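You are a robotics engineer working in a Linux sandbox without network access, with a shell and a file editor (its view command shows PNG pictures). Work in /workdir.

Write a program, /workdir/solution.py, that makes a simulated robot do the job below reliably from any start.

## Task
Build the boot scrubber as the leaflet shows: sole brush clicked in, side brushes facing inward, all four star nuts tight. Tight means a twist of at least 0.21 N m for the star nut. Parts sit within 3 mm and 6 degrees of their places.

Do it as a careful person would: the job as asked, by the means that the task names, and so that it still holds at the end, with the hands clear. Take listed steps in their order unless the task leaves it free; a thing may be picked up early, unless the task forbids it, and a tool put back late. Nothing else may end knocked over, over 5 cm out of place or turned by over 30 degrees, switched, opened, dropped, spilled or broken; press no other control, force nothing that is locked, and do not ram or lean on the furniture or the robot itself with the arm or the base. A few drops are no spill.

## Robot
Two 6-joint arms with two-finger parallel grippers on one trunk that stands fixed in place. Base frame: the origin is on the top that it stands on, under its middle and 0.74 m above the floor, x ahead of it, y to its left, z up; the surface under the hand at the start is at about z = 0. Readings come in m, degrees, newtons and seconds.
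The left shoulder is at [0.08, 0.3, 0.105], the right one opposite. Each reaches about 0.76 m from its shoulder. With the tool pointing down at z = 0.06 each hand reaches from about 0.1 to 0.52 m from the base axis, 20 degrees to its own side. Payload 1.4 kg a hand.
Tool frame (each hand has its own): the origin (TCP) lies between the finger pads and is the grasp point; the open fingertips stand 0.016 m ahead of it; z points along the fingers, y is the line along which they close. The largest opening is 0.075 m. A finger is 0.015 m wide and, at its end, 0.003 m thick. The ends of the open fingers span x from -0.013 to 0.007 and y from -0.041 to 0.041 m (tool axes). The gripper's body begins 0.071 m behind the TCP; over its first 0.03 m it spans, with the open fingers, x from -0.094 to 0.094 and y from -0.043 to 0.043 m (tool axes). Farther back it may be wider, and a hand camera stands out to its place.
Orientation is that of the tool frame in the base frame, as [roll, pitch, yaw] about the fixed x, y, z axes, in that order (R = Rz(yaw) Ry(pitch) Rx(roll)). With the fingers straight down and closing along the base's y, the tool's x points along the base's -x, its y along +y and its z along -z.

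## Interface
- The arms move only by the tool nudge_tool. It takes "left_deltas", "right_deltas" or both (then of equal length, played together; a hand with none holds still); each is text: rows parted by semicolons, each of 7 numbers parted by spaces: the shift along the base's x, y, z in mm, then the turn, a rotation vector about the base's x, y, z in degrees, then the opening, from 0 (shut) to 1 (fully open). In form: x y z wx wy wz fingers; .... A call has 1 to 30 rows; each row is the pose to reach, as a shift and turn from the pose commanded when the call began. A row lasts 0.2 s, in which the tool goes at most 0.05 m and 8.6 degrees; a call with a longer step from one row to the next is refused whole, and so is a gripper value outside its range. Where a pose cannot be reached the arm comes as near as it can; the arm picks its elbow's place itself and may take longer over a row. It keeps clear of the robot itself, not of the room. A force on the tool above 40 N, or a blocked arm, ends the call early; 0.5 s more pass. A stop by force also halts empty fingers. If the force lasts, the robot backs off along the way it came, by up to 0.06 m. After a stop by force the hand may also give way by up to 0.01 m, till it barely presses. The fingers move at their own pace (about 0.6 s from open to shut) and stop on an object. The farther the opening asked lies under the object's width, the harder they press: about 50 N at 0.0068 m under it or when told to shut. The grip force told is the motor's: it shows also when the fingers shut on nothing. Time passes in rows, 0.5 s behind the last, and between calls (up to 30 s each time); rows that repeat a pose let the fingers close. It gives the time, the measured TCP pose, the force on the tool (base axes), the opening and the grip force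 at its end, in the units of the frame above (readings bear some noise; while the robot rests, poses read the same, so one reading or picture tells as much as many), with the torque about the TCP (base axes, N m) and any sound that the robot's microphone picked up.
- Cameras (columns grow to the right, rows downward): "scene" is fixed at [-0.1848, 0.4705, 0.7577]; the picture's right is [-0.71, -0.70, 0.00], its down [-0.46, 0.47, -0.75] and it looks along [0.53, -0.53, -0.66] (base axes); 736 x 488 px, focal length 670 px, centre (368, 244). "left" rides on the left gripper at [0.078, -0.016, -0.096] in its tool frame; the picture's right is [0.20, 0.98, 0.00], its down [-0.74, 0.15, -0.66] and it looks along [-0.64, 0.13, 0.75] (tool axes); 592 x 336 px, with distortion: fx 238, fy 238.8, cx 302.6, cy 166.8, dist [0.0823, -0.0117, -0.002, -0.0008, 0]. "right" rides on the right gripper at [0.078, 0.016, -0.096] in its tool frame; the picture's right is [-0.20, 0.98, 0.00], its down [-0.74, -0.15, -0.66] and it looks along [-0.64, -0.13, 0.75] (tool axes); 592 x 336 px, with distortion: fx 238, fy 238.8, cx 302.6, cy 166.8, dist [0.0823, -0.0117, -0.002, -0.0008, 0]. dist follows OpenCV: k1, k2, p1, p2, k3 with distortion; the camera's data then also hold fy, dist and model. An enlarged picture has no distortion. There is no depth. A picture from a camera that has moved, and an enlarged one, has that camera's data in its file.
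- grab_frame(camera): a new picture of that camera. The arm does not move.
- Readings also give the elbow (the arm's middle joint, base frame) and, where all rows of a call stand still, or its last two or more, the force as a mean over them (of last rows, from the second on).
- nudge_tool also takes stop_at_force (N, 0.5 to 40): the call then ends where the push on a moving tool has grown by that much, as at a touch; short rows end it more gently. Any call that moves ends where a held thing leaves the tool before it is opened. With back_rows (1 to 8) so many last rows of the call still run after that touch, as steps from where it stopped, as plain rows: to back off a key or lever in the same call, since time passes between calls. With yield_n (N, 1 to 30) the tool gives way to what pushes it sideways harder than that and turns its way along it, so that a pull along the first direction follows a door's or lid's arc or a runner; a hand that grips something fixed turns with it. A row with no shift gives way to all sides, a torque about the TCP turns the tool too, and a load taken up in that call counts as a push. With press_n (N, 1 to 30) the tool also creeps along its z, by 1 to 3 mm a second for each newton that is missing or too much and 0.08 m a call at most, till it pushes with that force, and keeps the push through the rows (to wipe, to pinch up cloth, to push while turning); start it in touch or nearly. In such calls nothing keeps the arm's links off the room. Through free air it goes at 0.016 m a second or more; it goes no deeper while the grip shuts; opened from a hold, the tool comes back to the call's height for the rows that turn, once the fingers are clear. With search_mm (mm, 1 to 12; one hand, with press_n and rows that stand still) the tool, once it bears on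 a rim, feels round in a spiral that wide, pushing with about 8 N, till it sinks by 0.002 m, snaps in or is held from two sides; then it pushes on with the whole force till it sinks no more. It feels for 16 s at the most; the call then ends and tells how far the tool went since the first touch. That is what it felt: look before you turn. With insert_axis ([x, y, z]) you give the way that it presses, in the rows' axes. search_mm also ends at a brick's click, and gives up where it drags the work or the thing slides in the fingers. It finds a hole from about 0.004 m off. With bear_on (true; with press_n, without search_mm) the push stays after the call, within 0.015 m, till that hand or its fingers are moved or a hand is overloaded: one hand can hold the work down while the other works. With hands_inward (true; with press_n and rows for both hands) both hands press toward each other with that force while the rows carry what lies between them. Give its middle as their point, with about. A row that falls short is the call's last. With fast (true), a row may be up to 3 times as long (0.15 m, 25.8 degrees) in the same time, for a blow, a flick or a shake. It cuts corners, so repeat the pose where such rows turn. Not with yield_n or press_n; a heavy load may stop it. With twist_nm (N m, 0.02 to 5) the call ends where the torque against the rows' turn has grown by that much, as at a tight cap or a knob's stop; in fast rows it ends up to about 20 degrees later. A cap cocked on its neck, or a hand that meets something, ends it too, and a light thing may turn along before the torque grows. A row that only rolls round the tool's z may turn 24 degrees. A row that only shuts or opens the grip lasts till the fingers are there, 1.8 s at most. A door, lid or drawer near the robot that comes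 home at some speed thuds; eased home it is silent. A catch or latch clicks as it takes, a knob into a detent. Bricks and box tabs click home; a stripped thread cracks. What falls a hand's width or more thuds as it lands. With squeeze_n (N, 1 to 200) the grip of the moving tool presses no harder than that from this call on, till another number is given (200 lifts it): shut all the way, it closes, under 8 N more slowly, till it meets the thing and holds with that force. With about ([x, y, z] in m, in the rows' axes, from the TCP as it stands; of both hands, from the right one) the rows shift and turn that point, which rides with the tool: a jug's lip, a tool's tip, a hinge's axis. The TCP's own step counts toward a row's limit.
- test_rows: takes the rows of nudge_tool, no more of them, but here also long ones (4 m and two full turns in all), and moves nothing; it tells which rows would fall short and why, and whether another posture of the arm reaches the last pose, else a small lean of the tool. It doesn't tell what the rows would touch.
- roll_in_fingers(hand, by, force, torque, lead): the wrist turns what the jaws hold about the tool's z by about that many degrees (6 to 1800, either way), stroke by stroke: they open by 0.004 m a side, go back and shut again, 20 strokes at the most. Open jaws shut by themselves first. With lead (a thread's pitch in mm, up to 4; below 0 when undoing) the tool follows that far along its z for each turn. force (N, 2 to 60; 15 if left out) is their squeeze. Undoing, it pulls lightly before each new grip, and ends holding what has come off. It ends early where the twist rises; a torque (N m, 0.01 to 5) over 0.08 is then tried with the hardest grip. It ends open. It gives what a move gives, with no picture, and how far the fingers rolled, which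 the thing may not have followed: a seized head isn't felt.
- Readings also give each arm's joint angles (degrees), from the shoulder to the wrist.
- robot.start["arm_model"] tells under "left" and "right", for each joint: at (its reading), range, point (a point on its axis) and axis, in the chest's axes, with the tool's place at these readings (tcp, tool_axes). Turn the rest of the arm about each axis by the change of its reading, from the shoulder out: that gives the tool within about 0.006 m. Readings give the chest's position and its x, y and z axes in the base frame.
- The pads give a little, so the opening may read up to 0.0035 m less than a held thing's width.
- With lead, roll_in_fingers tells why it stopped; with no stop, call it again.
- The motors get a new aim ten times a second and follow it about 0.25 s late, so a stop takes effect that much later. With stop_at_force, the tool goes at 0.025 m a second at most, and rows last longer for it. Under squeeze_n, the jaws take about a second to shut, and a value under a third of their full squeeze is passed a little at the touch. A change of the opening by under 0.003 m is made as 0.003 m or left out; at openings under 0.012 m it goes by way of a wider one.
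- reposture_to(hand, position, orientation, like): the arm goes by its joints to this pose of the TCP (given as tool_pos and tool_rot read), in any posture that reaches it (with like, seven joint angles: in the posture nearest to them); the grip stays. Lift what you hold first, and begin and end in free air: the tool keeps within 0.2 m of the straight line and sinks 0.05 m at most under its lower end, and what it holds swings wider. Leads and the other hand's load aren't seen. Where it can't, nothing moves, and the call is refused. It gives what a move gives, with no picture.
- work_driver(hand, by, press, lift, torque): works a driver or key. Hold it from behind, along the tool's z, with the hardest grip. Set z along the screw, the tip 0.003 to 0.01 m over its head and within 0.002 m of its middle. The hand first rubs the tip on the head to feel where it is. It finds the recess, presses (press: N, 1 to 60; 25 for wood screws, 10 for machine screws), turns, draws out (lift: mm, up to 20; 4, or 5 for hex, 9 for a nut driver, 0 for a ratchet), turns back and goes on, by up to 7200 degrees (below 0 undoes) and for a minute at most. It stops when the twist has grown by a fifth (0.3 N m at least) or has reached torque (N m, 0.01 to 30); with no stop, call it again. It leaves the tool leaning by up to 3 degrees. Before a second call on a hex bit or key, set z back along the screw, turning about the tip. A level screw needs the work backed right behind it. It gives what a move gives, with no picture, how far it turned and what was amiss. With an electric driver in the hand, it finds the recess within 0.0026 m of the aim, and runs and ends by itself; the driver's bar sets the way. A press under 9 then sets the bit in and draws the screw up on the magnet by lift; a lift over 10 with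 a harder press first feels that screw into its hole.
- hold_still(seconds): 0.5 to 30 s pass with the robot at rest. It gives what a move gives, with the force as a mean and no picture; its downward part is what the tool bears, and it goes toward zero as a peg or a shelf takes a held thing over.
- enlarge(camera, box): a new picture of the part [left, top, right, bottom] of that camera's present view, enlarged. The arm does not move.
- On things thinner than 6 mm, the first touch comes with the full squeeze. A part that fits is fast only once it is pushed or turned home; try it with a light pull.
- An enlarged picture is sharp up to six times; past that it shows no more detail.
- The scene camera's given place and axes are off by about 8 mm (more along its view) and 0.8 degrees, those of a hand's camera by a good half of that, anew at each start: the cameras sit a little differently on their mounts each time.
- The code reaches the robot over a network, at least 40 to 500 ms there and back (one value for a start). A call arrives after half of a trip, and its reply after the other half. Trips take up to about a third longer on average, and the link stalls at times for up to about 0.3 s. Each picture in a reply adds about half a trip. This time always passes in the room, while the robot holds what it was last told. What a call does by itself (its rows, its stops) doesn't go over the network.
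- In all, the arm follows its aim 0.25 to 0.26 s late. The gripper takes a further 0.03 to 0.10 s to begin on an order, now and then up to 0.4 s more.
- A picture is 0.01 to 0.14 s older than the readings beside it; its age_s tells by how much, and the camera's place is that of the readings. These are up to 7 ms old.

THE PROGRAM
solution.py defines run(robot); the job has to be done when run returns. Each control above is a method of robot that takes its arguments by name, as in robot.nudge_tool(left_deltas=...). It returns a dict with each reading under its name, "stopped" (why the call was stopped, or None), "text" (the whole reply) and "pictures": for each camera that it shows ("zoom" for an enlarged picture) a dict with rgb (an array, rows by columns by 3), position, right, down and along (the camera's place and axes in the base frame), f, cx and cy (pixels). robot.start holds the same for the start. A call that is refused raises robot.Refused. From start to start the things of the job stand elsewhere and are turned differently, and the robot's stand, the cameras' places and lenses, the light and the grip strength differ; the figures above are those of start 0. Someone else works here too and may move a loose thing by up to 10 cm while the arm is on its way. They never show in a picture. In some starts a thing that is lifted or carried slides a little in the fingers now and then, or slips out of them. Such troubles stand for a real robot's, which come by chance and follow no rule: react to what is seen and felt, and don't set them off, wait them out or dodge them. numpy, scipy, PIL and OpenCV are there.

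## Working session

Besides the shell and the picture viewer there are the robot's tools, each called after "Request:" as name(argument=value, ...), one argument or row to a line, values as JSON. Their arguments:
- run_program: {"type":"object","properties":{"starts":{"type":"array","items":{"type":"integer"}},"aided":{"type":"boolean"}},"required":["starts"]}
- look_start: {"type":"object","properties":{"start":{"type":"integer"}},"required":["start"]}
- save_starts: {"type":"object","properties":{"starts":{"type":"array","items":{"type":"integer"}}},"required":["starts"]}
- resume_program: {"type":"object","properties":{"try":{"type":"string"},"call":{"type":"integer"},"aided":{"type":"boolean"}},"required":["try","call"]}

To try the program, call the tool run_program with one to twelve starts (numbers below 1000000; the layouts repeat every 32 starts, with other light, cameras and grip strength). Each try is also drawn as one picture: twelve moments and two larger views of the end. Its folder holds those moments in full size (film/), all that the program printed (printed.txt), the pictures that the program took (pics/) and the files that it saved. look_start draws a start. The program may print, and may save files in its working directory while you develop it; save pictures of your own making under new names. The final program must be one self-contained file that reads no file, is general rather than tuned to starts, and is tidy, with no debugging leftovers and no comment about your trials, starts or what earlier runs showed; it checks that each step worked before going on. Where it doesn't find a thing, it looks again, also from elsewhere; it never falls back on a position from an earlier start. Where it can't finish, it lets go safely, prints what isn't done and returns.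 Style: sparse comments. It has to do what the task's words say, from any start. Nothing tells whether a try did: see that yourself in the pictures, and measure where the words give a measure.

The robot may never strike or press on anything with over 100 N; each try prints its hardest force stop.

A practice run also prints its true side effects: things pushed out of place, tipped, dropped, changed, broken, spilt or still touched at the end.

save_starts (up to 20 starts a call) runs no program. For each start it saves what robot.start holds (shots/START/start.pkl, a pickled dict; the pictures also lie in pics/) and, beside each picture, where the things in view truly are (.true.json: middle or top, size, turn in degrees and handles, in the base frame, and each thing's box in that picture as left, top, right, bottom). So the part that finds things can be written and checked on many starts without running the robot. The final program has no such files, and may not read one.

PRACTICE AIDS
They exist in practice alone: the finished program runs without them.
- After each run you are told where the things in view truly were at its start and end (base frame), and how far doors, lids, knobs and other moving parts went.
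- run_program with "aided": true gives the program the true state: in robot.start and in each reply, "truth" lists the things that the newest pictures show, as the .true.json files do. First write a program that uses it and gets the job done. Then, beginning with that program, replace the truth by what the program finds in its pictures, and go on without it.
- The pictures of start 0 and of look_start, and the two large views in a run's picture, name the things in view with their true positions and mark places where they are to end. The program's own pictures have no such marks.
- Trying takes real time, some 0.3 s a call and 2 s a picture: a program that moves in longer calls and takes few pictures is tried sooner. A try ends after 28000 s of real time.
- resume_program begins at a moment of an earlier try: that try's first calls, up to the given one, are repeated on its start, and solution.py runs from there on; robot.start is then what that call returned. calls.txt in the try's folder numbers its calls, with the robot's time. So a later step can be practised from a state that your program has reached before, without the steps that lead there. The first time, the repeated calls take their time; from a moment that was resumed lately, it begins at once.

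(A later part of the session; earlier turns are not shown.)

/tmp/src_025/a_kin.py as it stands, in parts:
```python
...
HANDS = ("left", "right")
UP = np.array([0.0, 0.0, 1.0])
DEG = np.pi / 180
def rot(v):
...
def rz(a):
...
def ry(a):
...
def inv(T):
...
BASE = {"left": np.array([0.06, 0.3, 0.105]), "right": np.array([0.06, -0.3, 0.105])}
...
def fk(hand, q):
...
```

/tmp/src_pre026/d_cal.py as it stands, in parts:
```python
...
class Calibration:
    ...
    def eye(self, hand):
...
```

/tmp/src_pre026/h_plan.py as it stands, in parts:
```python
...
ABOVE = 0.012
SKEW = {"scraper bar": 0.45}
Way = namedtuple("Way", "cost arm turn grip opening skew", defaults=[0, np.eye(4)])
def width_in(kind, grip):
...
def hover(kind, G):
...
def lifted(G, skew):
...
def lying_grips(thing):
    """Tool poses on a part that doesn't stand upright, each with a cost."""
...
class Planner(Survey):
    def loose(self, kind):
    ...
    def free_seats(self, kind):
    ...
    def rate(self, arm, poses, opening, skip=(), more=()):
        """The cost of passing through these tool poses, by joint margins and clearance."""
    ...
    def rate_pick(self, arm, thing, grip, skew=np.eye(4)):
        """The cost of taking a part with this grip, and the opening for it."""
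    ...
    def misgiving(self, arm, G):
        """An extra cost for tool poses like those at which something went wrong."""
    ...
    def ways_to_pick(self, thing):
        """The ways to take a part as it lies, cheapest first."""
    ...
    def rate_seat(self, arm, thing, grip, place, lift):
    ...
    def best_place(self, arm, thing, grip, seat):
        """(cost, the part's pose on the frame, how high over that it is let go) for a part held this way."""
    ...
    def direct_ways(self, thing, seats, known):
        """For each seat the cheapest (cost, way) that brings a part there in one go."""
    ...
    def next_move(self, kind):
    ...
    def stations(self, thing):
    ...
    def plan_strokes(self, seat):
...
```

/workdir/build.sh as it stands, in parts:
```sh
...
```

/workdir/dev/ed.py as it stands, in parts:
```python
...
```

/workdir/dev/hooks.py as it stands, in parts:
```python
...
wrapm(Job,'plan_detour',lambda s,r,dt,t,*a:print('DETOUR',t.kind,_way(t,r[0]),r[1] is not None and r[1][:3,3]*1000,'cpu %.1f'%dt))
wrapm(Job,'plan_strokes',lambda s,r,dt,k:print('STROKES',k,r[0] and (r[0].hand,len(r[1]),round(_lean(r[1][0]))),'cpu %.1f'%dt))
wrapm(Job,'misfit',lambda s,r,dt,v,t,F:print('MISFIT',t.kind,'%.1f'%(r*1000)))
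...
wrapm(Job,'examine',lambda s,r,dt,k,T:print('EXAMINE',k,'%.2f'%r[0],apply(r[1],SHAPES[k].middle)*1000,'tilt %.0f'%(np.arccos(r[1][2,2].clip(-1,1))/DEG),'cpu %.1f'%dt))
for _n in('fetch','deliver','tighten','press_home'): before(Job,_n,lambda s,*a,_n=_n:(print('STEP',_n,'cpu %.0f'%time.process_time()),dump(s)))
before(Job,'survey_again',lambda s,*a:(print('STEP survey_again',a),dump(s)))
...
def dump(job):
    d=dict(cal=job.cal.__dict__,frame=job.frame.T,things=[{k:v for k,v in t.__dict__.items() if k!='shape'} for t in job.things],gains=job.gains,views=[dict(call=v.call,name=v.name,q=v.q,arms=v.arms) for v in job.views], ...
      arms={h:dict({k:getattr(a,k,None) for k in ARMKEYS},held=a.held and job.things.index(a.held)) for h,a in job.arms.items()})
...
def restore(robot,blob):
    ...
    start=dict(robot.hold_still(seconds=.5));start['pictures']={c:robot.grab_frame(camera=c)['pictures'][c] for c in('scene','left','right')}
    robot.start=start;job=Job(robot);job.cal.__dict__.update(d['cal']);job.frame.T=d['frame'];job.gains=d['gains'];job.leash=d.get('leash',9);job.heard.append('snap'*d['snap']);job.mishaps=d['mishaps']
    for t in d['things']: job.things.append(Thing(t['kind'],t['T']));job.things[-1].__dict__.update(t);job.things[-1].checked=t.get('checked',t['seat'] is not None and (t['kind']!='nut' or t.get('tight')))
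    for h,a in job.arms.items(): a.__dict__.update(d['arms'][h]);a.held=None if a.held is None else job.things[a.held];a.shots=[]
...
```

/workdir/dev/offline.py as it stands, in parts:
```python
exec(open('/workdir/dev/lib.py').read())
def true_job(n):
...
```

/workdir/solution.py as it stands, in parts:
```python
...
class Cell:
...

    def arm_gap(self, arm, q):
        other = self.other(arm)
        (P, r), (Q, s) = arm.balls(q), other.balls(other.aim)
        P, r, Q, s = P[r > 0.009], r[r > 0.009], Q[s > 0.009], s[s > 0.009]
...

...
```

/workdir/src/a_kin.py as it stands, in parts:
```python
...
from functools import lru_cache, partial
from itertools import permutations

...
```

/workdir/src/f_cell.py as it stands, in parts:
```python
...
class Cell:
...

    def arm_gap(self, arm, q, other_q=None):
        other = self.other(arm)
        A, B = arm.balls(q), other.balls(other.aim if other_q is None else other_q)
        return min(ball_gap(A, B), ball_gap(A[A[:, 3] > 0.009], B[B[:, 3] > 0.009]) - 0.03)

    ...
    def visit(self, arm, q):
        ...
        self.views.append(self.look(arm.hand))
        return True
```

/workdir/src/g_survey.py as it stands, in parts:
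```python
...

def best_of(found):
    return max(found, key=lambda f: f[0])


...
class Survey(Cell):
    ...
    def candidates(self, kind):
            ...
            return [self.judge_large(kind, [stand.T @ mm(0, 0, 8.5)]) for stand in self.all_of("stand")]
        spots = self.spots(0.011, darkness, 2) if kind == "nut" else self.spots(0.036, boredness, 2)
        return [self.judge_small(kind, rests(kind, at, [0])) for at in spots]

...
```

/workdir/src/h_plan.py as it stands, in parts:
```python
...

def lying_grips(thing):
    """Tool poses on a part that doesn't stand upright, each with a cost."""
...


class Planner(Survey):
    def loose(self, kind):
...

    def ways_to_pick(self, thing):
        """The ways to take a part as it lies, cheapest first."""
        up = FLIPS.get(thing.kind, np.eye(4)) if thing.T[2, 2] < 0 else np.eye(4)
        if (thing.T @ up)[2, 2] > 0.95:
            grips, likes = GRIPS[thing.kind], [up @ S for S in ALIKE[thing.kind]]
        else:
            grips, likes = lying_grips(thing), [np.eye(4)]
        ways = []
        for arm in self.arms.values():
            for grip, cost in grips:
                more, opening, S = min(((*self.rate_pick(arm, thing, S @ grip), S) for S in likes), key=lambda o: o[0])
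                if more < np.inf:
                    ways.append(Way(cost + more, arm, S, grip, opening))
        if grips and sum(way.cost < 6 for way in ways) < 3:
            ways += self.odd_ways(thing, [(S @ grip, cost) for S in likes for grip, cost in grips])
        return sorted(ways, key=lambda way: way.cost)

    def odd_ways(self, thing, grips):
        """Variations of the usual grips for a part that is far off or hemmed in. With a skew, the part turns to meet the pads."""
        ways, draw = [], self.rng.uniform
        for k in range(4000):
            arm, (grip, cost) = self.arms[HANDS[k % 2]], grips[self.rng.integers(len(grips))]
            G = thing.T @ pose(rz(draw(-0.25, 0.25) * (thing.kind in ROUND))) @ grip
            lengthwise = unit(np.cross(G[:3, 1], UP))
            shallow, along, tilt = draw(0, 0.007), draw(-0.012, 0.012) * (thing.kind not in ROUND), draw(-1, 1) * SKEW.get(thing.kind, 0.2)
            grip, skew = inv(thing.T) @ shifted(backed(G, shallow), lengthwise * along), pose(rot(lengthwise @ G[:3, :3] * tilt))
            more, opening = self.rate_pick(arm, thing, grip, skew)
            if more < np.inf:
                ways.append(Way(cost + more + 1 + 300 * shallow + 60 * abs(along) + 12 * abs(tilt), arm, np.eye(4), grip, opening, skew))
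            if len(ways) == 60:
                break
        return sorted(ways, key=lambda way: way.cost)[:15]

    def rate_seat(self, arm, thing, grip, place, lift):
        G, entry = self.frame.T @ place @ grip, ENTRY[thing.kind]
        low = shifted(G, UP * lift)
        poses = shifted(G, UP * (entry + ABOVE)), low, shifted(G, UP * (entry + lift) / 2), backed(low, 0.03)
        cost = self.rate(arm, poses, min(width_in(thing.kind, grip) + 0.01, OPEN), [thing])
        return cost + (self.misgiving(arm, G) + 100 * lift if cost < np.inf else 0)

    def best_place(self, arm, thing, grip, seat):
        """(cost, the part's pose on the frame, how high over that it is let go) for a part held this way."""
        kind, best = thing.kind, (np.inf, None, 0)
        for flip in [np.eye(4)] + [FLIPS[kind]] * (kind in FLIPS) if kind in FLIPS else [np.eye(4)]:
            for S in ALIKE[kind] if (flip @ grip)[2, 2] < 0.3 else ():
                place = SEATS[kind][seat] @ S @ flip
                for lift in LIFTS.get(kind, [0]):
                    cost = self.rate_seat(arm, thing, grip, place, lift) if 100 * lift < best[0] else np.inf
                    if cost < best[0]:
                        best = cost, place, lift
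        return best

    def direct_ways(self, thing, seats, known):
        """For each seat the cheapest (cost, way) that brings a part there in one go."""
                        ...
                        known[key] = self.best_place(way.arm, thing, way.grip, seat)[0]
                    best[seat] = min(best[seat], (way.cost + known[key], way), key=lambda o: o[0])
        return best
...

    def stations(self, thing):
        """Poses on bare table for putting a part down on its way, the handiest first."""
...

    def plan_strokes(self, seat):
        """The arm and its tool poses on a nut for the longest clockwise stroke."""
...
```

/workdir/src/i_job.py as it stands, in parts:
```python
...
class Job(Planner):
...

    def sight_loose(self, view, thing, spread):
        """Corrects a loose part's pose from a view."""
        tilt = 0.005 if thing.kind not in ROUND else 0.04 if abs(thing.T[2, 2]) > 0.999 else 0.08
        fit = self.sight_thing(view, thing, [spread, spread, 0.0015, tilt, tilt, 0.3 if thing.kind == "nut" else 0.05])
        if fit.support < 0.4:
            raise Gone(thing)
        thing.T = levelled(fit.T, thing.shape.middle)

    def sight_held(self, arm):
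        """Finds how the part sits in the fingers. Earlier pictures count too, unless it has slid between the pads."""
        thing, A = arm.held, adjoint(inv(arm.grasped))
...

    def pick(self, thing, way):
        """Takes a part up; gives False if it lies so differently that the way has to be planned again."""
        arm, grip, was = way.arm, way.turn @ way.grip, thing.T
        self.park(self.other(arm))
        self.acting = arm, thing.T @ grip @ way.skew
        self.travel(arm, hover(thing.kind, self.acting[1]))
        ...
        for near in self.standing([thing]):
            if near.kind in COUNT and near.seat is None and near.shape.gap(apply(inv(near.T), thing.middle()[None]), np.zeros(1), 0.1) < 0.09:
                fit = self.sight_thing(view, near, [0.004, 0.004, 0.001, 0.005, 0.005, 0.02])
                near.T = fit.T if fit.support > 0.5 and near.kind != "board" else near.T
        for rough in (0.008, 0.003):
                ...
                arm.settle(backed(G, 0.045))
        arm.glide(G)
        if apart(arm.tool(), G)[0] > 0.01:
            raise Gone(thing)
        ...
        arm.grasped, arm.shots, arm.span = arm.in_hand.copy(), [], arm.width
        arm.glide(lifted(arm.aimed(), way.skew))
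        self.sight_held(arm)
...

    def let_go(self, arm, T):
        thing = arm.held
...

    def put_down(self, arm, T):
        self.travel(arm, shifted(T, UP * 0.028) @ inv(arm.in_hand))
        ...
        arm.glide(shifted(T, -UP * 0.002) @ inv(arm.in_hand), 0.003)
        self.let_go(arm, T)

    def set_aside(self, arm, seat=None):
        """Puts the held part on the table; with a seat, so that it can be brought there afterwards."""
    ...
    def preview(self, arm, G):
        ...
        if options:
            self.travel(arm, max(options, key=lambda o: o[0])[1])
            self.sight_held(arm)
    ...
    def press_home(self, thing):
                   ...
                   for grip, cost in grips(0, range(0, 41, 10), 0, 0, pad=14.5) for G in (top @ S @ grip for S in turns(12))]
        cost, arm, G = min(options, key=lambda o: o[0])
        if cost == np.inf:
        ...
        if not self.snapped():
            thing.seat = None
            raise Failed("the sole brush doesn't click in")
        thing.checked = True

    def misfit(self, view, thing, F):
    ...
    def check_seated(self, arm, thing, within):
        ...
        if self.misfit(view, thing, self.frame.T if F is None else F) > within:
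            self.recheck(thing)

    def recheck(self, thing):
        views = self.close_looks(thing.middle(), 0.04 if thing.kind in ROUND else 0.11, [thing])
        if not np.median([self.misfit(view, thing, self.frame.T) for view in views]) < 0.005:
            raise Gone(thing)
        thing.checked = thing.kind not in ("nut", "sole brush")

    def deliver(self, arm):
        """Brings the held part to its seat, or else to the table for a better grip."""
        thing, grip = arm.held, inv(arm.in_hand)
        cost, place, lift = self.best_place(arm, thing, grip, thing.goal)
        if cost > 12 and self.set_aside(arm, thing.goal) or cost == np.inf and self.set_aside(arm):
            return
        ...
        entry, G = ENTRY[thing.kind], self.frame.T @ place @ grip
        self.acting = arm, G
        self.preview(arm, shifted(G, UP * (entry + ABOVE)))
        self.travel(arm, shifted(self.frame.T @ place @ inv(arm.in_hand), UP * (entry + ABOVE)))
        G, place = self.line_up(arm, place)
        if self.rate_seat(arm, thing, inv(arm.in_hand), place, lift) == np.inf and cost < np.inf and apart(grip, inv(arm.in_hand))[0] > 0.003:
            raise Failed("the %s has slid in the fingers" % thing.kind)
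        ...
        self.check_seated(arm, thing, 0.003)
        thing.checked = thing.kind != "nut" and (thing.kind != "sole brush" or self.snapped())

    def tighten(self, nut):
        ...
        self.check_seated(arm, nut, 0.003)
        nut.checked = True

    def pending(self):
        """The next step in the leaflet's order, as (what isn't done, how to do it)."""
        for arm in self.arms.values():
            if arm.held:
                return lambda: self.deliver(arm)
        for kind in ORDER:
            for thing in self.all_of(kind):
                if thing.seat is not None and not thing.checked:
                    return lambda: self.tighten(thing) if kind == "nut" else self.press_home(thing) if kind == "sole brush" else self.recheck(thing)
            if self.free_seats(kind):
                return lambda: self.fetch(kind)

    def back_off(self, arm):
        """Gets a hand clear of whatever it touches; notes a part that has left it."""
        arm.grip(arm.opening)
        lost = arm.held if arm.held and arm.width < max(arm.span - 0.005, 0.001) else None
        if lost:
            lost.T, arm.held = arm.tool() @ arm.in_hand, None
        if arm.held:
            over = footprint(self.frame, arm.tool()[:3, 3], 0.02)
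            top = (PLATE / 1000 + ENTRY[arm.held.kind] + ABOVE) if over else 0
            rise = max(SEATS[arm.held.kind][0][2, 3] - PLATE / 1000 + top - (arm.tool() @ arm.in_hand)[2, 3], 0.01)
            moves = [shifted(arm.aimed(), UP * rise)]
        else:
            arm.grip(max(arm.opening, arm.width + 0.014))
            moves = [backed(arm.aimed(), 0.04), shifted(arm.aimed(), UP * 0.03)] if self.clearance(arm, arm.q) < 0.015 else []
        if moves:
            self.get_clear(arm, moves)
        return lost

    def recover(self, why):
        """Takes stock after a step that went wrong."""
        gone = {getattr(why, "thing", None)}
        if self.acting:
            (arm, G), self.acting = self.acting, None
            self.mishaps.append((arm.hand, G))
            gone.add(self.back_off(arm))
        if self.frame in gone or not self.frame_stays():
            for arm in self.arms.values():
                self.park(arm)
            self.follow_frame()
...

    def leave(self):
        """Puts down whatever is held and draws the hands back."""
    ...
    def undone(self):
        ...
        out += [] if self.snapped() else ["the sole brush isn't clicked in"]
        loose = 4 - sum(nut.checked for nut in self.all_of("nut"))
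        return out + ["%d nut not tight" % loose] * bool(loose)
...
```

```bash
cd /workdir && cat > /tmp/e2.py <<'EOF'
exec(open('/workdir/dev/ed.py').read())
sub(S,'self.spots(0.036, boredness, 2)','self.spots(0.037, boredness, 2)')
cut(H,'''def lying_grips(''','''class Planner(''','''def by_edges(kind, grip):
    return kind == "scraper bar" and width_in(kind, grip) > 0.03


def round_grips(thing):
    """Tool poses on a small part that lies in any way, each with a cost."""
    middle = apply(thing.T, [0, 0, 0.0115]) if thing.kind == "nut" else thing.middle()
    floor, out = apply(thing.T, thing.shape.corners)[:, 2].min(), []
    for axis in [S[:3, 0] for S in turns(36)] + [UP, -UP]:
        y, width = thing.T[:3, :3] @ axis, np.ptp(thing.shape.corners @ axis)
        for lean in range(-45, 51, 5) if abs(y[2]) < 0.2 else ():
            z = rot(y * lean * DEG) @ unit(y * y[2] - UP)
            R = np.c_[np.cross(y, z), y, z]
            room = middle[2] - floor - 0.002 - 0.005 * abs(R[2, 0]) - (width / 2 + 0.007) * abs(y[2])
            past = min(room / -z[2], 0.0145)
            if past > 0.0035:
                out.append((inv(thing.T) @ pose(R, middle + z * (past - 0.0145)), abs(lean) / 25 + 6 * abs(y[2])))
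    return out


def long_grips(thing):
    """Tool poses on a long part that lies in any way, each with a cost."""
    out = []
    for R in faces(thing.kind):
        if (R @ longest(thing.kind))[0] and R[2] @ thing.T[2, :3] > 0.4:
            T = resting(thing.kind, R, np.zeros(3))
            body = apply(T, thing.shape.hulls[0])[:, 2] * 1000
            tips = max(body.mean() - 14.5, min(3, body.max() - 5))
            for along in (0, 15, -15, 30, -30):
                out += [(inv(T) @ G, cost + 1 + abs(along) / 20) for G, cost in grips(0, range(-40, 61, 10), 10, tips, along)]
    return out


''')
cut(H,'''    def ways_to_pick(''','''    def rate_seat(''','''    def ways_to_pick(self, thing):
        """The ways to take a part as it lies, cheapest first."""
        kind, ways = thing.kind, []
        likes = [S for S in LIKES[kind] if (thing.T @ S)[2, 2] > (0.95 if kind in ROUND else 0.5)]
        if likes:
            ways = self.ways_among(thing, GRIPS[kind], likes)
        if not ways or abs(thing.T[2, 2]) < 0.95:
            ways += self.ways_among(thing, round_grips(thing) if kind in ROUND else long_grips(thing), [np.eye(4)])
        return sorted(ways, key=lambda way: way.cost)

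    def ways_among(self, thing, grips, likes):
        ways = []
        for arm in self.arms.values():
            for grip, cost in grips:
                more, opening, S = best_of(((*self.rate_pick(arm, thing, S @ grip), S) for S in likes), min)
                if more < np.inf:
                    ways.append(Way(cost + more, arm, S, grip, opening))
        if grips and sum(way.cost < 6 for way in ways) < 3:
            ways += self.odd_ways(thing, [(S @ grip, cost) for S in likes for grip, cost in grips])
        return ways

    def odd_ways(self, thing, grips):
        """Variations of the usual grips for a part that is far off or hemmed in. With a skew, the part turns to meet the pads."""
        ways, draw = [], self.rng.uniform
        for k in range(4000):
            arm, (grip, cost) = self.arms[HANDS[k % 2]], grips[self.rng.integers(len(grips))]
            G = thing.T @ pose(rz(draw(-0.25, 0.25) * (thing.kind in ROUND))) @ grip
            lengthwise, slack = unit(np.cross(G[:3, 1], UP)), 0.1 if by_edges(thing.kind, grip) else 1
            shallow, along = draw(0, 0.007) * slack, draw(-0.012, 0.012) * (thing.kind in LONG)
            tilt = draw(-1, 1) * SKEW.get(thing.kind, 0.2) * slack
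            grip, skew = inv(thing.T) @ shifted(backed(G, shallow), lengthwise * along), pose(rot(lengthwise @ G[:3, :3] * tilt))
            more, opening = self.rate_pick(arm, thing, grip, skew)
            if more < np.inf:
                ways.append(Way(cost + more + 1 + 300 * shallow + 60 * abs(along) + 12 * abs(tilt), arm, np.eye(4), grip, opening, skew))
            if len(ways) == 60:
                break
        return sorted(ways, key=lambda way: way.cost)[:15]

''')
cut(H,'''        kind, best = thing.kind, (np.inf, None, 0)''','''    def direct_ways(''','''        kind, best = thing.kind, (np.inf, None, 0)
        for place in [SEATS[kind][seat] @ S for S in LIKES[kind] if (S @ grip)[2, 2] < 0.3]:
            for lift in LIFTS.get(kind, [0]):
                cost = self.rate_seat(arm, thing, grip, place, lift) if 100 * lift < best[0] else np.inf
                if cost < best[0]:
                    best = cost, place, lift
        return best

''')
sub(H,'''best[seat] = min(best[seat], (way.cost + known[key], way), key=lambda o: o[0])''','''best[seat] = best_of([best[seat], (way.cost + known[key], way)], min)''')
cut(H,'''    def stations(''','''    def plan_strokes(''','''    def stations(self, kind, sides):
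        """A part on bare table, lying on one of these sides, at places for putting it down on its way; the handiest first."""
        P = level(0, 12).reshape(-1, 3)
        reach = np.sort([np.linalg.norm(P[:, :2] - BASE[h][:2], axis=1) for h in HANDS], 0)
        handy = np.abs(reach[0] - 0.33) + 0.4 * np.maximum(reach[1] - 0.42, 0) + self.rng.uniform(0, 0.06, len(P))
        poses = [resting(kind, rz(yaw) @ R, at) for at in P[np.argsort(handy)[:250]] for R in sides
                 for yaw in self.rng.uniform(0, 2 * np.pi, 1 if kind in ROUND else 3) if at[0] > 0.12]
        return (Thing(kind, T) for T in poses if self.room(kind, T) > 0.028)

    def plan_detour(self, thing, seat, ways):
        """A way of holding a part, and a pose on the table from which it can be brought to its seat (if one is given)."""
        known, onward, kind, sides = {}, {}, thing.kind, [np.eye(3)]
        if kind in ROUND and not any((thing.T @ S)[2, 2] > 0.95 for S in LIKES[kind]):
            sides.append(ry(np.pi / 2))
        if kind in LONG and seat is None and all((S @ ways[0].grip)[2, 2] > -0.5 for S in LIKES[kind]):
            sides = [min(faces(kind), key=lambda R: R[2] @ ways[0].grip[:3, 2])]
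        self.things.remove(thing)
        best = np.inf, None, None
        for station in islice(self.stations(kind, sides), 150):
            for way in ways:
                grips = [S @ way.grip for S in LIKES[kind] if (station.T @ S @ way.grip)[2, 2] < -0.5]
                cost, grip = best_of([(np.inf, None), *((self.rate_pick(way.arm, station, grip)[0], grip) for grip in grips)], min)
                if cost + way.cost + 1 < best[0]:
                    if station not in onward:
                        onward[station] = 0 if seat is None else self.direct_ways(station, [seat], known)[seat][0]
                    total = cost + way.cost + onward[station]
                    if total < best[0]:
                        best = total, way, station.T @ grip @ inv(way.grip)
            if len(onward) > (6 if best[1] else 40):
                break
        self.things.append(thing)
        return best[1:]

    def second_holds(self, giver, thing, grip, seat):
        """The ways in which the other hand can take hold of a long part beside this grip, cheapest first."""
        kind, taker, ways = thing.kind, self.other(giver), []
        wide, lengthwise = giver.hand_balls(min(width_in(kind, grip) + 0.024, OPEN)), unit(longest(kind))
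        giving = np.vstack([placed(backed(grip, d), wide) for d in (0, 0.035, 0.07)])
        for usual, cost in GRIPS[kind]:
            opening = min(width_in(kind, usual) + 0.024, OPEN)
            taking = np.vstack([placed(T, taker.hand_balls(opening)) for T in (np.eye(4), pose(None, -UP * 0.03), hover(kind, np.eye(4)))])
            for off in (-0.04, -0.02, 0, 0.02, 0.04):
                hold = shifted(usual, lengthwise * (off - lengthwise @ usual[:3, 3]))
                onward = min(self.best_place(taker, thing, hold, seat)[0], 8)
                for S in LIKES[kind]:
                    gap = ball_gap(giving, placed(S @ hold, taking))
                    if gap > 0.005:
                        ways.append(Way(cost + onward + WEIGHT[kind] * 30 * abs(off) + 0.02 / gap, taker, S, hold, opening))
        return sorted(ways, key=lambda way: way.cost)[:40]

    def plan_handover(self, giver, thing, grip, seat):
        """The joints at which a hand holds out a long part with this grip, and the other hand's way of taking it."""
        ways, best, draw = self.second_holds(giver, thing, grip, seat), (np.inf, None, None), self.rng.uniform
        self.things.remove(thing)
        for _ in range(1500 * bool(ways)):
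            G = pose(tool_down(-giver.side * draw(0, 2), draw(0, 1.7)) @ rz(draw(-np.pi, np.pi)), draw([0.2, -0.15, 0.09], [0.5, 0.15, 0.24]))
            q, part = self.cal.joints(giver.hand, G), Thing(thing.kind, G @ inv(grip))
            if margin(q) < 5 or apply(part.T, part.shape.corners)[:, 2].min() < 0.04 or self.room(part.kind, part.T) < 0.028:
                continue
            own = self.rate(giver, [G, backed(G, 0.07)], OPEN) + 15 * G[2, 3] + self.misgiving(giver, G)
            for way in ways:
                H = part.T @ way.turn @ way.grip
                if own + way.cost + 0.5 < best[0] and margin(self.cal.joints(way.arm.hand, H)) > 5:
                    cost = own + way.cost + self.rate_pick(way.arm, part, way.turn @ way.grip)[0]
                    A, B = giver.balls(q, OPEN, False), way.arm.balls(way.arm.joints(H), OPEN, False)
                    if cost < best[0] and min(ball_gap(A[-9:], B), ball_gap(A, B[-9:])) > 0.05:
                        best = cost, q, way
        self.things.append(thing)
        return best[1:]

    def roundabout(self, thing, seat):
        """A way to take a part that can't be brought to its seat in one go."""
        ways = self.ways_to_pick(thing)
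        way = self.plan_detour(thing, seat, ways)[0] if ways else None
        if way is None and thing.kind in LONG:
            way = next((way for way in ways[:10] if self.plan_handover(way.arm, thing, way.grip, seat)[1]), None)
        return way or next(iter(ways), None)

''')
sub(K,'from itertools import permutations','from itertools import islice, permutations')
sub(S,'''def best_of(found):
    return max(found, key=lambda f: f[0])
''','''def best_of(options, choose=max):
    return choose(options, key=lambda option: option[0])
''')
# ---- job
cut(J,'''    def sight_loose(''','''    def sight_held(''','''    def sight_loose(self, view, thing, spread):
        """Corrects a loose part's pose from a view."""
        flat = np.abs(thing.T[2, :3]).max() > 0.9999
        tilt = (0.04 if flat else 0.08) if thing.kind in ROUND else (0.005 if flat else 0.04)
        fit = self.sight_thing(view, thing, [spread, spread, 0.0015 if flat else spread / 2, tilt, tilt, 0.3 if thing.kind == "nut" else 0.05])
        if fit.support < (0.25 if len(thing.shape.cores) else 0.4):
            raise Gone(thing)
        thing.T = levelled(thing.kind, fit.T)

''')
sub(J,'''    def pick(self, thing, way):
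        """Takes a part up; gives False if it lies so differently that the way has to be planned again."""
        arm, grip, was = way.arm, way.turn @ way.grip, thing.T
        self.park(self.other(arm))
''','''    def close_on(self, thing, way):
        """Grips a part; gives False if it lies so differently that the way has to be planned again."""
        arm, grip, was = way.arm, way.turn @ way.grip, thing.T
''')
sub(J,'''near.shape.gap(apply(inv(near.T), thing.middle()[None]), np.zeros(1), 0.1) < 0.09:''','''near.shape.gap(near.T, np.r_[thing.middle(), 0.07][None]) < 0.02:''')
sub(J,'''near.T = fit.T if fit.support > 0.5 and near.kind != "board" else near.T''','''near.T = levelled(near.kind, fit.T) if fit.support > 0.5 and near.kind != "board" else near.T''')
sub(J,'''        arm.glide(G)
        if apart(arm.tool(), G)[0] > 0.01:''','''        arm.glide(shifted(G, -UP * 0.005 * by_edges(thing.kind, grip)))
        if apart(arm.tool(), G)[0] > 0.01:''')
cut(J,'''        arm.glide(lifted(arm.aimed(), way.skew))''','''    def let_go(''','''        return True

    def fetch(self, kind):
        if not self.loose(kind):
            self.survey_again()
            if not self.loose(kind):
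                raise Failed("no %s was to be found" % kind)
        thing, seat, way = self.next_move(kind)
        way = way or self.roundabout(thing, seat)
        if way is None:
            raise Gone(thing)
        thing.goal, thing.place = seat, None
        self.park(self.other(way.arm))
        if not self.close_on(thing, way):
            raise Failed("the %s lies otherwise than it seemed" % kind)
        way.arm.glide(lifted(way.arm.aimed(), way.skew))
        self.sight_held(way.arm)

    def hand_over(self, giver):
        """Passes a long part to the other hand, which takes it the right way up."""
        thing = giver.held
        q, way = self.plan_handover(giver, thing, inv(giver.in_hand), thing.goal) if thing.kind in LONG else (None, None)
        if way is None:
            return False
        self.park(way.arm)
        self.acting = giver, self.cal.tool(giver.hand, q)
        self.travel(giver, q)
        self.sight_held(giver)
        thing.T = giver.tool() @ giver.in_hand
        if not (self.close_on(thing, way) or self.close_on(thing, way)):
            raise Gone(thing)
        self.let_go(giver, thing.T, 0.024, 0.07)
        self.park(giver)
        self.sight_held(way.arm)
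        return True

''')
cut(J,'''    def let_go(''','''    def put_down(''','''    def let_go(self, arm, T, wider=0.014, back=0.035):
        thing = arm.held
        arm.grip(arm.span + wider)
        thing.T, arm.held = T, None
        arm.glide(backed(arm.aimed(), back), 0.008)

''')
sub(J,'''        self.let_go(arm, T)

    def set_aside''','''        self.let_go(arm, levelled(arm.held.kind, T))

    def set_aside''') if 0 else None
sub(J,'''        cost, arm, G = min(options, key=lambda o: o[0])''','''        cost, arm, G = best_of(options, min)''')
sub(J,'''self.travel(arm, max(options, key=lambda o: o[0])[1])''','''self.travel(arm, best_of(options)[1])''')
sub(J,'''            thing.seat = None
            raise Failed("the sole brush doesn't click in")
        thing.checked = True
''','''            thing.seat, thing.checked = None, False
            raise Failed("the sole brush doesn't click in")
''')
sub(J,'''            self.recheck(thing)

    def recheck''','''            self.recheck(thing)
        thing.checked = True

    def recheck''')
sub(J,'''        thing.checked = thing.kind not in ("nut", "sole brush")
''','''        thing.checked = True
''')
sub(J,'''        """Brings the held part to its seat, or else to the table for a better grip."""''','''        """Brings the held part to its seat, or else to the table or the other hand for a better grip."""''')
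sub(J,'''or cost == np.inf and self.set_aside(arm):''','''or cost == np.inf and (self.hand_over(arm) or self.set_aside(arm)):''')
sub(J,'''        self.acting = arm, G
        self.preview(''','''        self.acting, thing.place = (arm, G), shifted(place, UP * lift * (thing.kind == "nut"))
        self.preview(''')
sub(J,'''== np.inf and cost < np.inf and apart''','''== np.inf and apart''')
sub(J,'''        thing.checked = thing.kind != "nut" and (thing.kind != "sole brush" or self.snapped())
''','')
sub(J,'''        nut.checked = True
''','''        nut.tight = True
''')
cut(J,'''    def pending(''','''    def leave(''','''    def pending(self):
        """The next step in the leaflet's order, or None."""
        for arm in self.arms.values():
            if arm.held:
                return partial(self.deliver, arm)
        for kind in ORDER:
            for thing in [t for t in self.all_of(kind) if t.seat is not None]:
                if not thing.checked:
                    return partial(self.recheck, thing)
                if kind == "sole brush" and not self.snapped():
                    return partial(self.press_home, thing)
                if kind == "nut" and not thing.tight:
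                    return partial(self.tighten, thing)
            if self.free_seats(kind):
                return partial(self.fetch, kind)

    def back_off(self, arm):
        """Gets a hand clear of whatever it touches; gives a part that has slipped."""
        arm.grip(arm.opening)
        lost = arm.held if arm.slipped() else None
        if lost:
            lost.T, arm.span, arm.held = arm.tool() @ arm.in_hand, arm.width, lost if arm.width > 0.001 else None
        if arm.held:
            kind = arm.held.kind
            clear = (SEATS[kind][0][2, 3] + ENTRY[kind] + ABOVE) * footprint(self.frame, arm.tool()[:3, 3], 0.02)
            self.get_clear(arm, [shifted(arm.aimed(), UP * max(clear - (arm.tool() @ arm.in_hand)[2, 3], 0.01))])
        else:
            arm.grip(max(arm.opening, arm.width + 0.014))
            if min(self.clearance(arm, arm.q), self.arm_gap(arm, arm.q)) < 0.015:
                self.get_clear(arm, [backed(arm.aimed(), 0.04), shifted(arm.aimed(), UP * 0.03)])
        return lost

    def recover(self, why):
        """Takes stock after a step that went wrong."""
        gone, busy = {getattr(why, "thing", None)}, [arm for arm in self.arms.values() if arm.held]
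        if self.acting:
            (arm, G), self.acting = self.acting, None
            self.mishaps.append((arm.hand, G))
            busy = [arm] + [other for other in busy if other is not arm]
        gone |= {self.back_off(arm) for arm in busy}
        if self.frame in gone or not self.frame_stays():
            for arm in self.arms.values():
                self.park(arm)
            self.follow_frame()
        for thing in gone - {None, self.frame}:
            self.search_for(thing)

    def search_for(self, thing):
        """Gives up what is known of a part's pose and finds it anew. One that fell right over its seat may be in it."""
        for arm in self.arms.values():
            if arm.held is thing and not self.set_aside(arm):
                return
        if thing.seat is None and thing.place is not None and np.linalg.norm((self.frame.T @ thing.place - thing.T)[:2, 3]) < 0.008:
            thing.seat = thing.goal
            return self.place_frame()
        self.things.remove(thing)
        self.last_seen[thing.kind] = thing.middle()
        self.survey_again(thing.middle())

    def build(self):
        self.survey()
        trouble, troubles = None, 0
        for _ in range(120):
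            step = partial(self.recover, trouble) if trouble else self.pending()
            if step is None:
                return
            try:
                step()
                trouble = None
            except Failed as why:
                trouble, troubles = why, troubles + 1
                if troubles > 24:
                    raise

''')
sub(J,'''sum(nut.checked for nut''','''sum(nut.tight for nut''')
sub(CELL,'''    def arm_gap(self, arm, q, other_q=None):
        other = self.other(arm)
        A, B = arm.balls(q), other.balls(other.aim if other_q is None else other_q)
''','''    def arm_gap(self, arm, q):
        A, B = arm.balls(q), self.other(arm).balls(self.other(arm).aim)
''')
# hooks
sub(HOOKS,"job.things[-1].checked=t.get('checked',t['seat'] is not None and (t['kind']!='nut' or t.get('tight')))","job.things[-1].tight=t.get('tight',t['checked'])")
sub('/workdir/dev/lib.py',"job.things[-1].checked=t.get('checked',t['seat'] is not None and (t['kind']!='nut' or t.get('tight')))","job.things[-1].tight=t.get('tight',t.get('checked'))")
sub(HOOKS,"for _n in('fetch','deliver','tighten','press_home')","for _n in('fetch','deliver','tighten','press_home','hand_over','recheck','set_aside')")
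sub(HOOKS,"wrapm(Job,'plan_strokes'","wrapm(Job,'plan_handover',lambda s,r,dt,g,t,*a:print('HANDOVER',t.kind,g.hand,r[1] and (np.round(r[0]/DEG),fk(g.hand,r[0])[:3,3],'cost %.1f'%r[1].cost,r[1].grip[:3,3]*1000),'cpu %.1f'%dt))\nwrapm(Job,'strays',lambda s,r,dt,k:print('STRAYS',k,' '.join('%.2f(%.0f,%.0f,%.0f)'%(v,*apply(T,SHAPES[k].middle)*1000) for v,T in sorted(r,key=lambda f:-f[0])[:4]),'cpu %.1f'%dt))\nwrapm(Job,'find_leaflet',lambda s,r,dt,a:print('LEAFLET',r,len(s.all_of('leaflet')),'cpu %.1f'%dt))\nwrapm(Job,'plan_strokes'")
sub(HOOKS,"mishaps=job.mishaps,","mishaps=job.mishaps,last=job.last_seen,")
sub(HOOKS,"job.mishaps=d['mishaps']","job.mishaps=d['mishaps'];job.last_seen=d.get('last',{})")
EOF
python3 /tmp/e2.py && ./build.sh dev/hooks.py && (python3 dev/offline.py $(seq 0 2 30) > /tmp/off0.txt 2>&1 & python3 dev/offline.py $(seq 1 2 31) > /tmp/off1.txt 2>&1; wait; sort -n /tmp/off0.txt /tmp/off1.txt)
```

```text
2678 solution.py
0 22s  |so l2 |sc l2 |sl l2 l2 r2 r2 |si l2 r4 |nu r2 r3 r3 ~r7(sk4) | r225 r217 l187 l225
1 13s  |so l2 |sc l3 |sl l2 r2 l2 r2 |si l2 r2 |nu r2 l2 r3 r3 | l150 r150 l225 r225
2 13s  |so l3 |sc l2 |sl r2 l2 r2 r2 |si l2 l2 |nu r2 r2 l3 r3 | l225 l142 l172 l225
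3 14s  |so l2 |sc l3 |sl r2 r2 r2 l2 |si r2 DETl1s> l2 |nu l2 l3 l3 r3 | l187 r150 l225 r225
4 18s  |so NONE(0 ways,0.81,0.20) |sc l5(sk7) |sl r2 r2 l2 l2 |si l2 l3 |nu l2 l3 r3 r4 | l187 l142 l225 l165
5 11s  |so l3 |sc l2 |sl r2 l2 l3 |si l2 l2 |nu r2 r2 r3 | l187 l225 l225 l150
6 10s  |so l3 |sc l2 |sl l2 l2 l2 r2 |si l2 r2 |nu r2 r2 r3 r3 | r165 r225 l225 l225
7 20s  |so l2 |sc l2 |sl r2 l2 l2 r2 |si r2 l2 |nu l2 r3 r8(sk8) ~DETr4s> ~r4 | r225 r195 l195 l225
8 13s  |so l2 |sc DETl1s> r1 |sl r2 r2 l2 r2 |si r3 r7 |nu r2 r2 r3 r3 | r225 l225 r150 l150
9 13s  |so l3 |sc l2 |sl l2 l2 l2 |si l2 r2 |nu r2 l2 l2 l3 | l195 l225 l225 l150
10 13s  |so l3 |sc l2 |sl l2 l2 r2 l2 |si l2 r4 |nu r2 l2 r3 r3 | l225 l165 r225 r142
11 21s  |so r2 |sc l2 |sl r2 l2 r2 r4 |si r2 l2 |nu r2 r2 r4 ~r8(sk0) | r180 r225 r225 r112
12 14s  |so r2 |sc l2 |sl l2 r2 r2 l2 |si l4 DETr1s> r2 |nu r2 r3 r3 r3 | r225 r172 r157 r225
13 18s  |so l2 |sc l3 |sl l2 r2 l2 r2 |si r2 DETl1s> l2 |nu r2 r2 r3 l3 | l165 r150 l225 l225
14 13s  |so l2 |sc l2 |sl l2 l2 r2 l2 |si l2 r2 |nu r2 r2 l2 r3 | r165 r225 l225 l187
15 12s  |so l2 |sc l5(sk7) |sl l2 l2 r2 l2 |si l2 r3 |nu r2 r3 r4 ~r10 | l150 r142 l225 r225
16 18s  |so DETl1s> l2 |sc DETl1s> r1 |sl r2 r2 l2 r2 |si l2 r4 |nu r2 r2 r2 r3 | r202 r225 r165 l157
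17 10s  |so l3 |sc l2 |sl l2 r2 l2 l2 |si l2 r3 |nu r2 l3 r3 | r225 r225 l225 l180
18 16s  |so l2 |sc l2 |sl l2 l2 r2 l2 |si l2 r3 |nu l2 r2 r3 r3 | l225 l225 r225 r225
19 25s  |so l2 |sc l2 |sl r2 r2 r2 ~r6 |si l2 DETr1s> r2 |nu r2 r2 r3 r3 | l225 r225 l225 r225
20 10s  |so l2 |sc l1 |sl l2 r2 l2 l2 |si l2 r3 |nu r2 r2 r3 | l225 l165 r225 r157
21 14s  |so l2 |sc l2 |sl l2 r2 r2 r2 |si l2 r3 |nu r2 l2 r2 r3 | l225 l187 l150 l225
22 15s  |so l2 |sc l9(sk18) |sl r2 l2 r2 l2 |si l2 l2 |nu l2 l2 r2 l3 | l195 l150 l225 l165
23 9s  |so l2 |sc l2 |sl l2 l2 l2 |si l2 |nu r2 r2 r3 r7 | l225 l157 l195 l225
24 11s  |so l2 |sc l2 |sl l2 l2 l2 r2 |si l2 DETr1s> l2 |nu r2 r2 r3 r3 | l225 l150 r225 r165
25 12s  |so l3 |sc l1 |sl l2 r2 l2 r2 |si l2 r4 |nu r2 r2 l3 r3 | l225 l150 l225 r225
26 13s  |so l2 |sc l2 |sl r2 l2 l2 l3 |si l2 l2 |nu l2 r2 l3 r3 | l225 l157 l150 l225
27 20s  |so l2 |sc l5(sk7) |sl l2 r2 r2 r2 |si DETl1s> r2 DETr1s> r2 |nu r2 r2 r2 l3 | r180 r225 l225 r165
28 22s  |so l2 |sc l2 |sl l2 l2 r2 r2 |si l2 l2 |nu r2 l2 r3 r7(sk8) | l225 l225 l135 l165
29 15s  |so l2 |sc l7(sk13) |sl l2 l2 l2 l2 |si l2 l2 |nu l2 l2 l3 l3 | l225 l180 l225 l187
30 26s  |so r2 |sc l2 |sl l2 r2 l2 ~DETr11s> ~r4 |si r2 l2 |nu r2 r2 l2 r3 | l180 l150 r225 r187
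31 14s  |so l2 |sc l2 |sl l2 r2 l2 ~l10 |si l2 r3 |nu r2 r3 r3 r4 | l225 l157 r225 r187
```

```bash
cd /workdir && python3 - <<'EOF'
exec(open('/workdir/dev/offline.py').read().split("if __name__")[0])
for t in truth_of(4): print(t['name'],t['centre'],t['yaw'],t['tilt'])
job=true_job(4);s=job.all_of('sole brush')[0]
for h in HANDS: print(h,np.linalg.norm(s.middle()[:2]-BASE[h][:2]),bearing(h,s.middle())/DEG)
EOF
ls shots/4/pics
```

```text
scrubber frame [0.356, 0.172, 0.058] -140.0 0
side brush [0.577, 0.403, 0.022] 168.0 1
side brush [0.151, 0.011, 0.022] -143.0 1
scraper bar [0.663, 0.253, 0.031] -135.0 0
spacer sleeve [0.172, 0.091, 0.019] 63.0 0
spacer sleeve [0.608, 0.064, 0.019] 170.0 0
spacer sleeve [0.406, -0.279, 0.019] -102.0 0
spacer sleeve [0.206, -0.27, 0.019] -19.0 0
sole brush [0.812, 0.203, 0.023] 164.0 0
star nut [0.224, -0.143, 0.009] -20.0 0
star nut [0.524, 0.106, 0.009] 21.0 0
star nut [0.324, -0.163, 0.018] -7.0 0
star nut [0.166, -0.111, 0.009] -74.0 0
long peg board [0.396, -0.099, 0.01] -135.0 0
slotted stand [0.663, 0.253, 0.013] -135.0 0
leaflet [0.655, -0.107, 0.133] -134.0 0
left 0.7582301761338703 -7.349961816454423
right 0.9047170828496608 33.77789054045151
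000_left.json
000_left.png
000_left.true.json
000_right.json
000_right.png
000_right.true.json
000_scene.json
000_scene.png
000_scene.true.json
```

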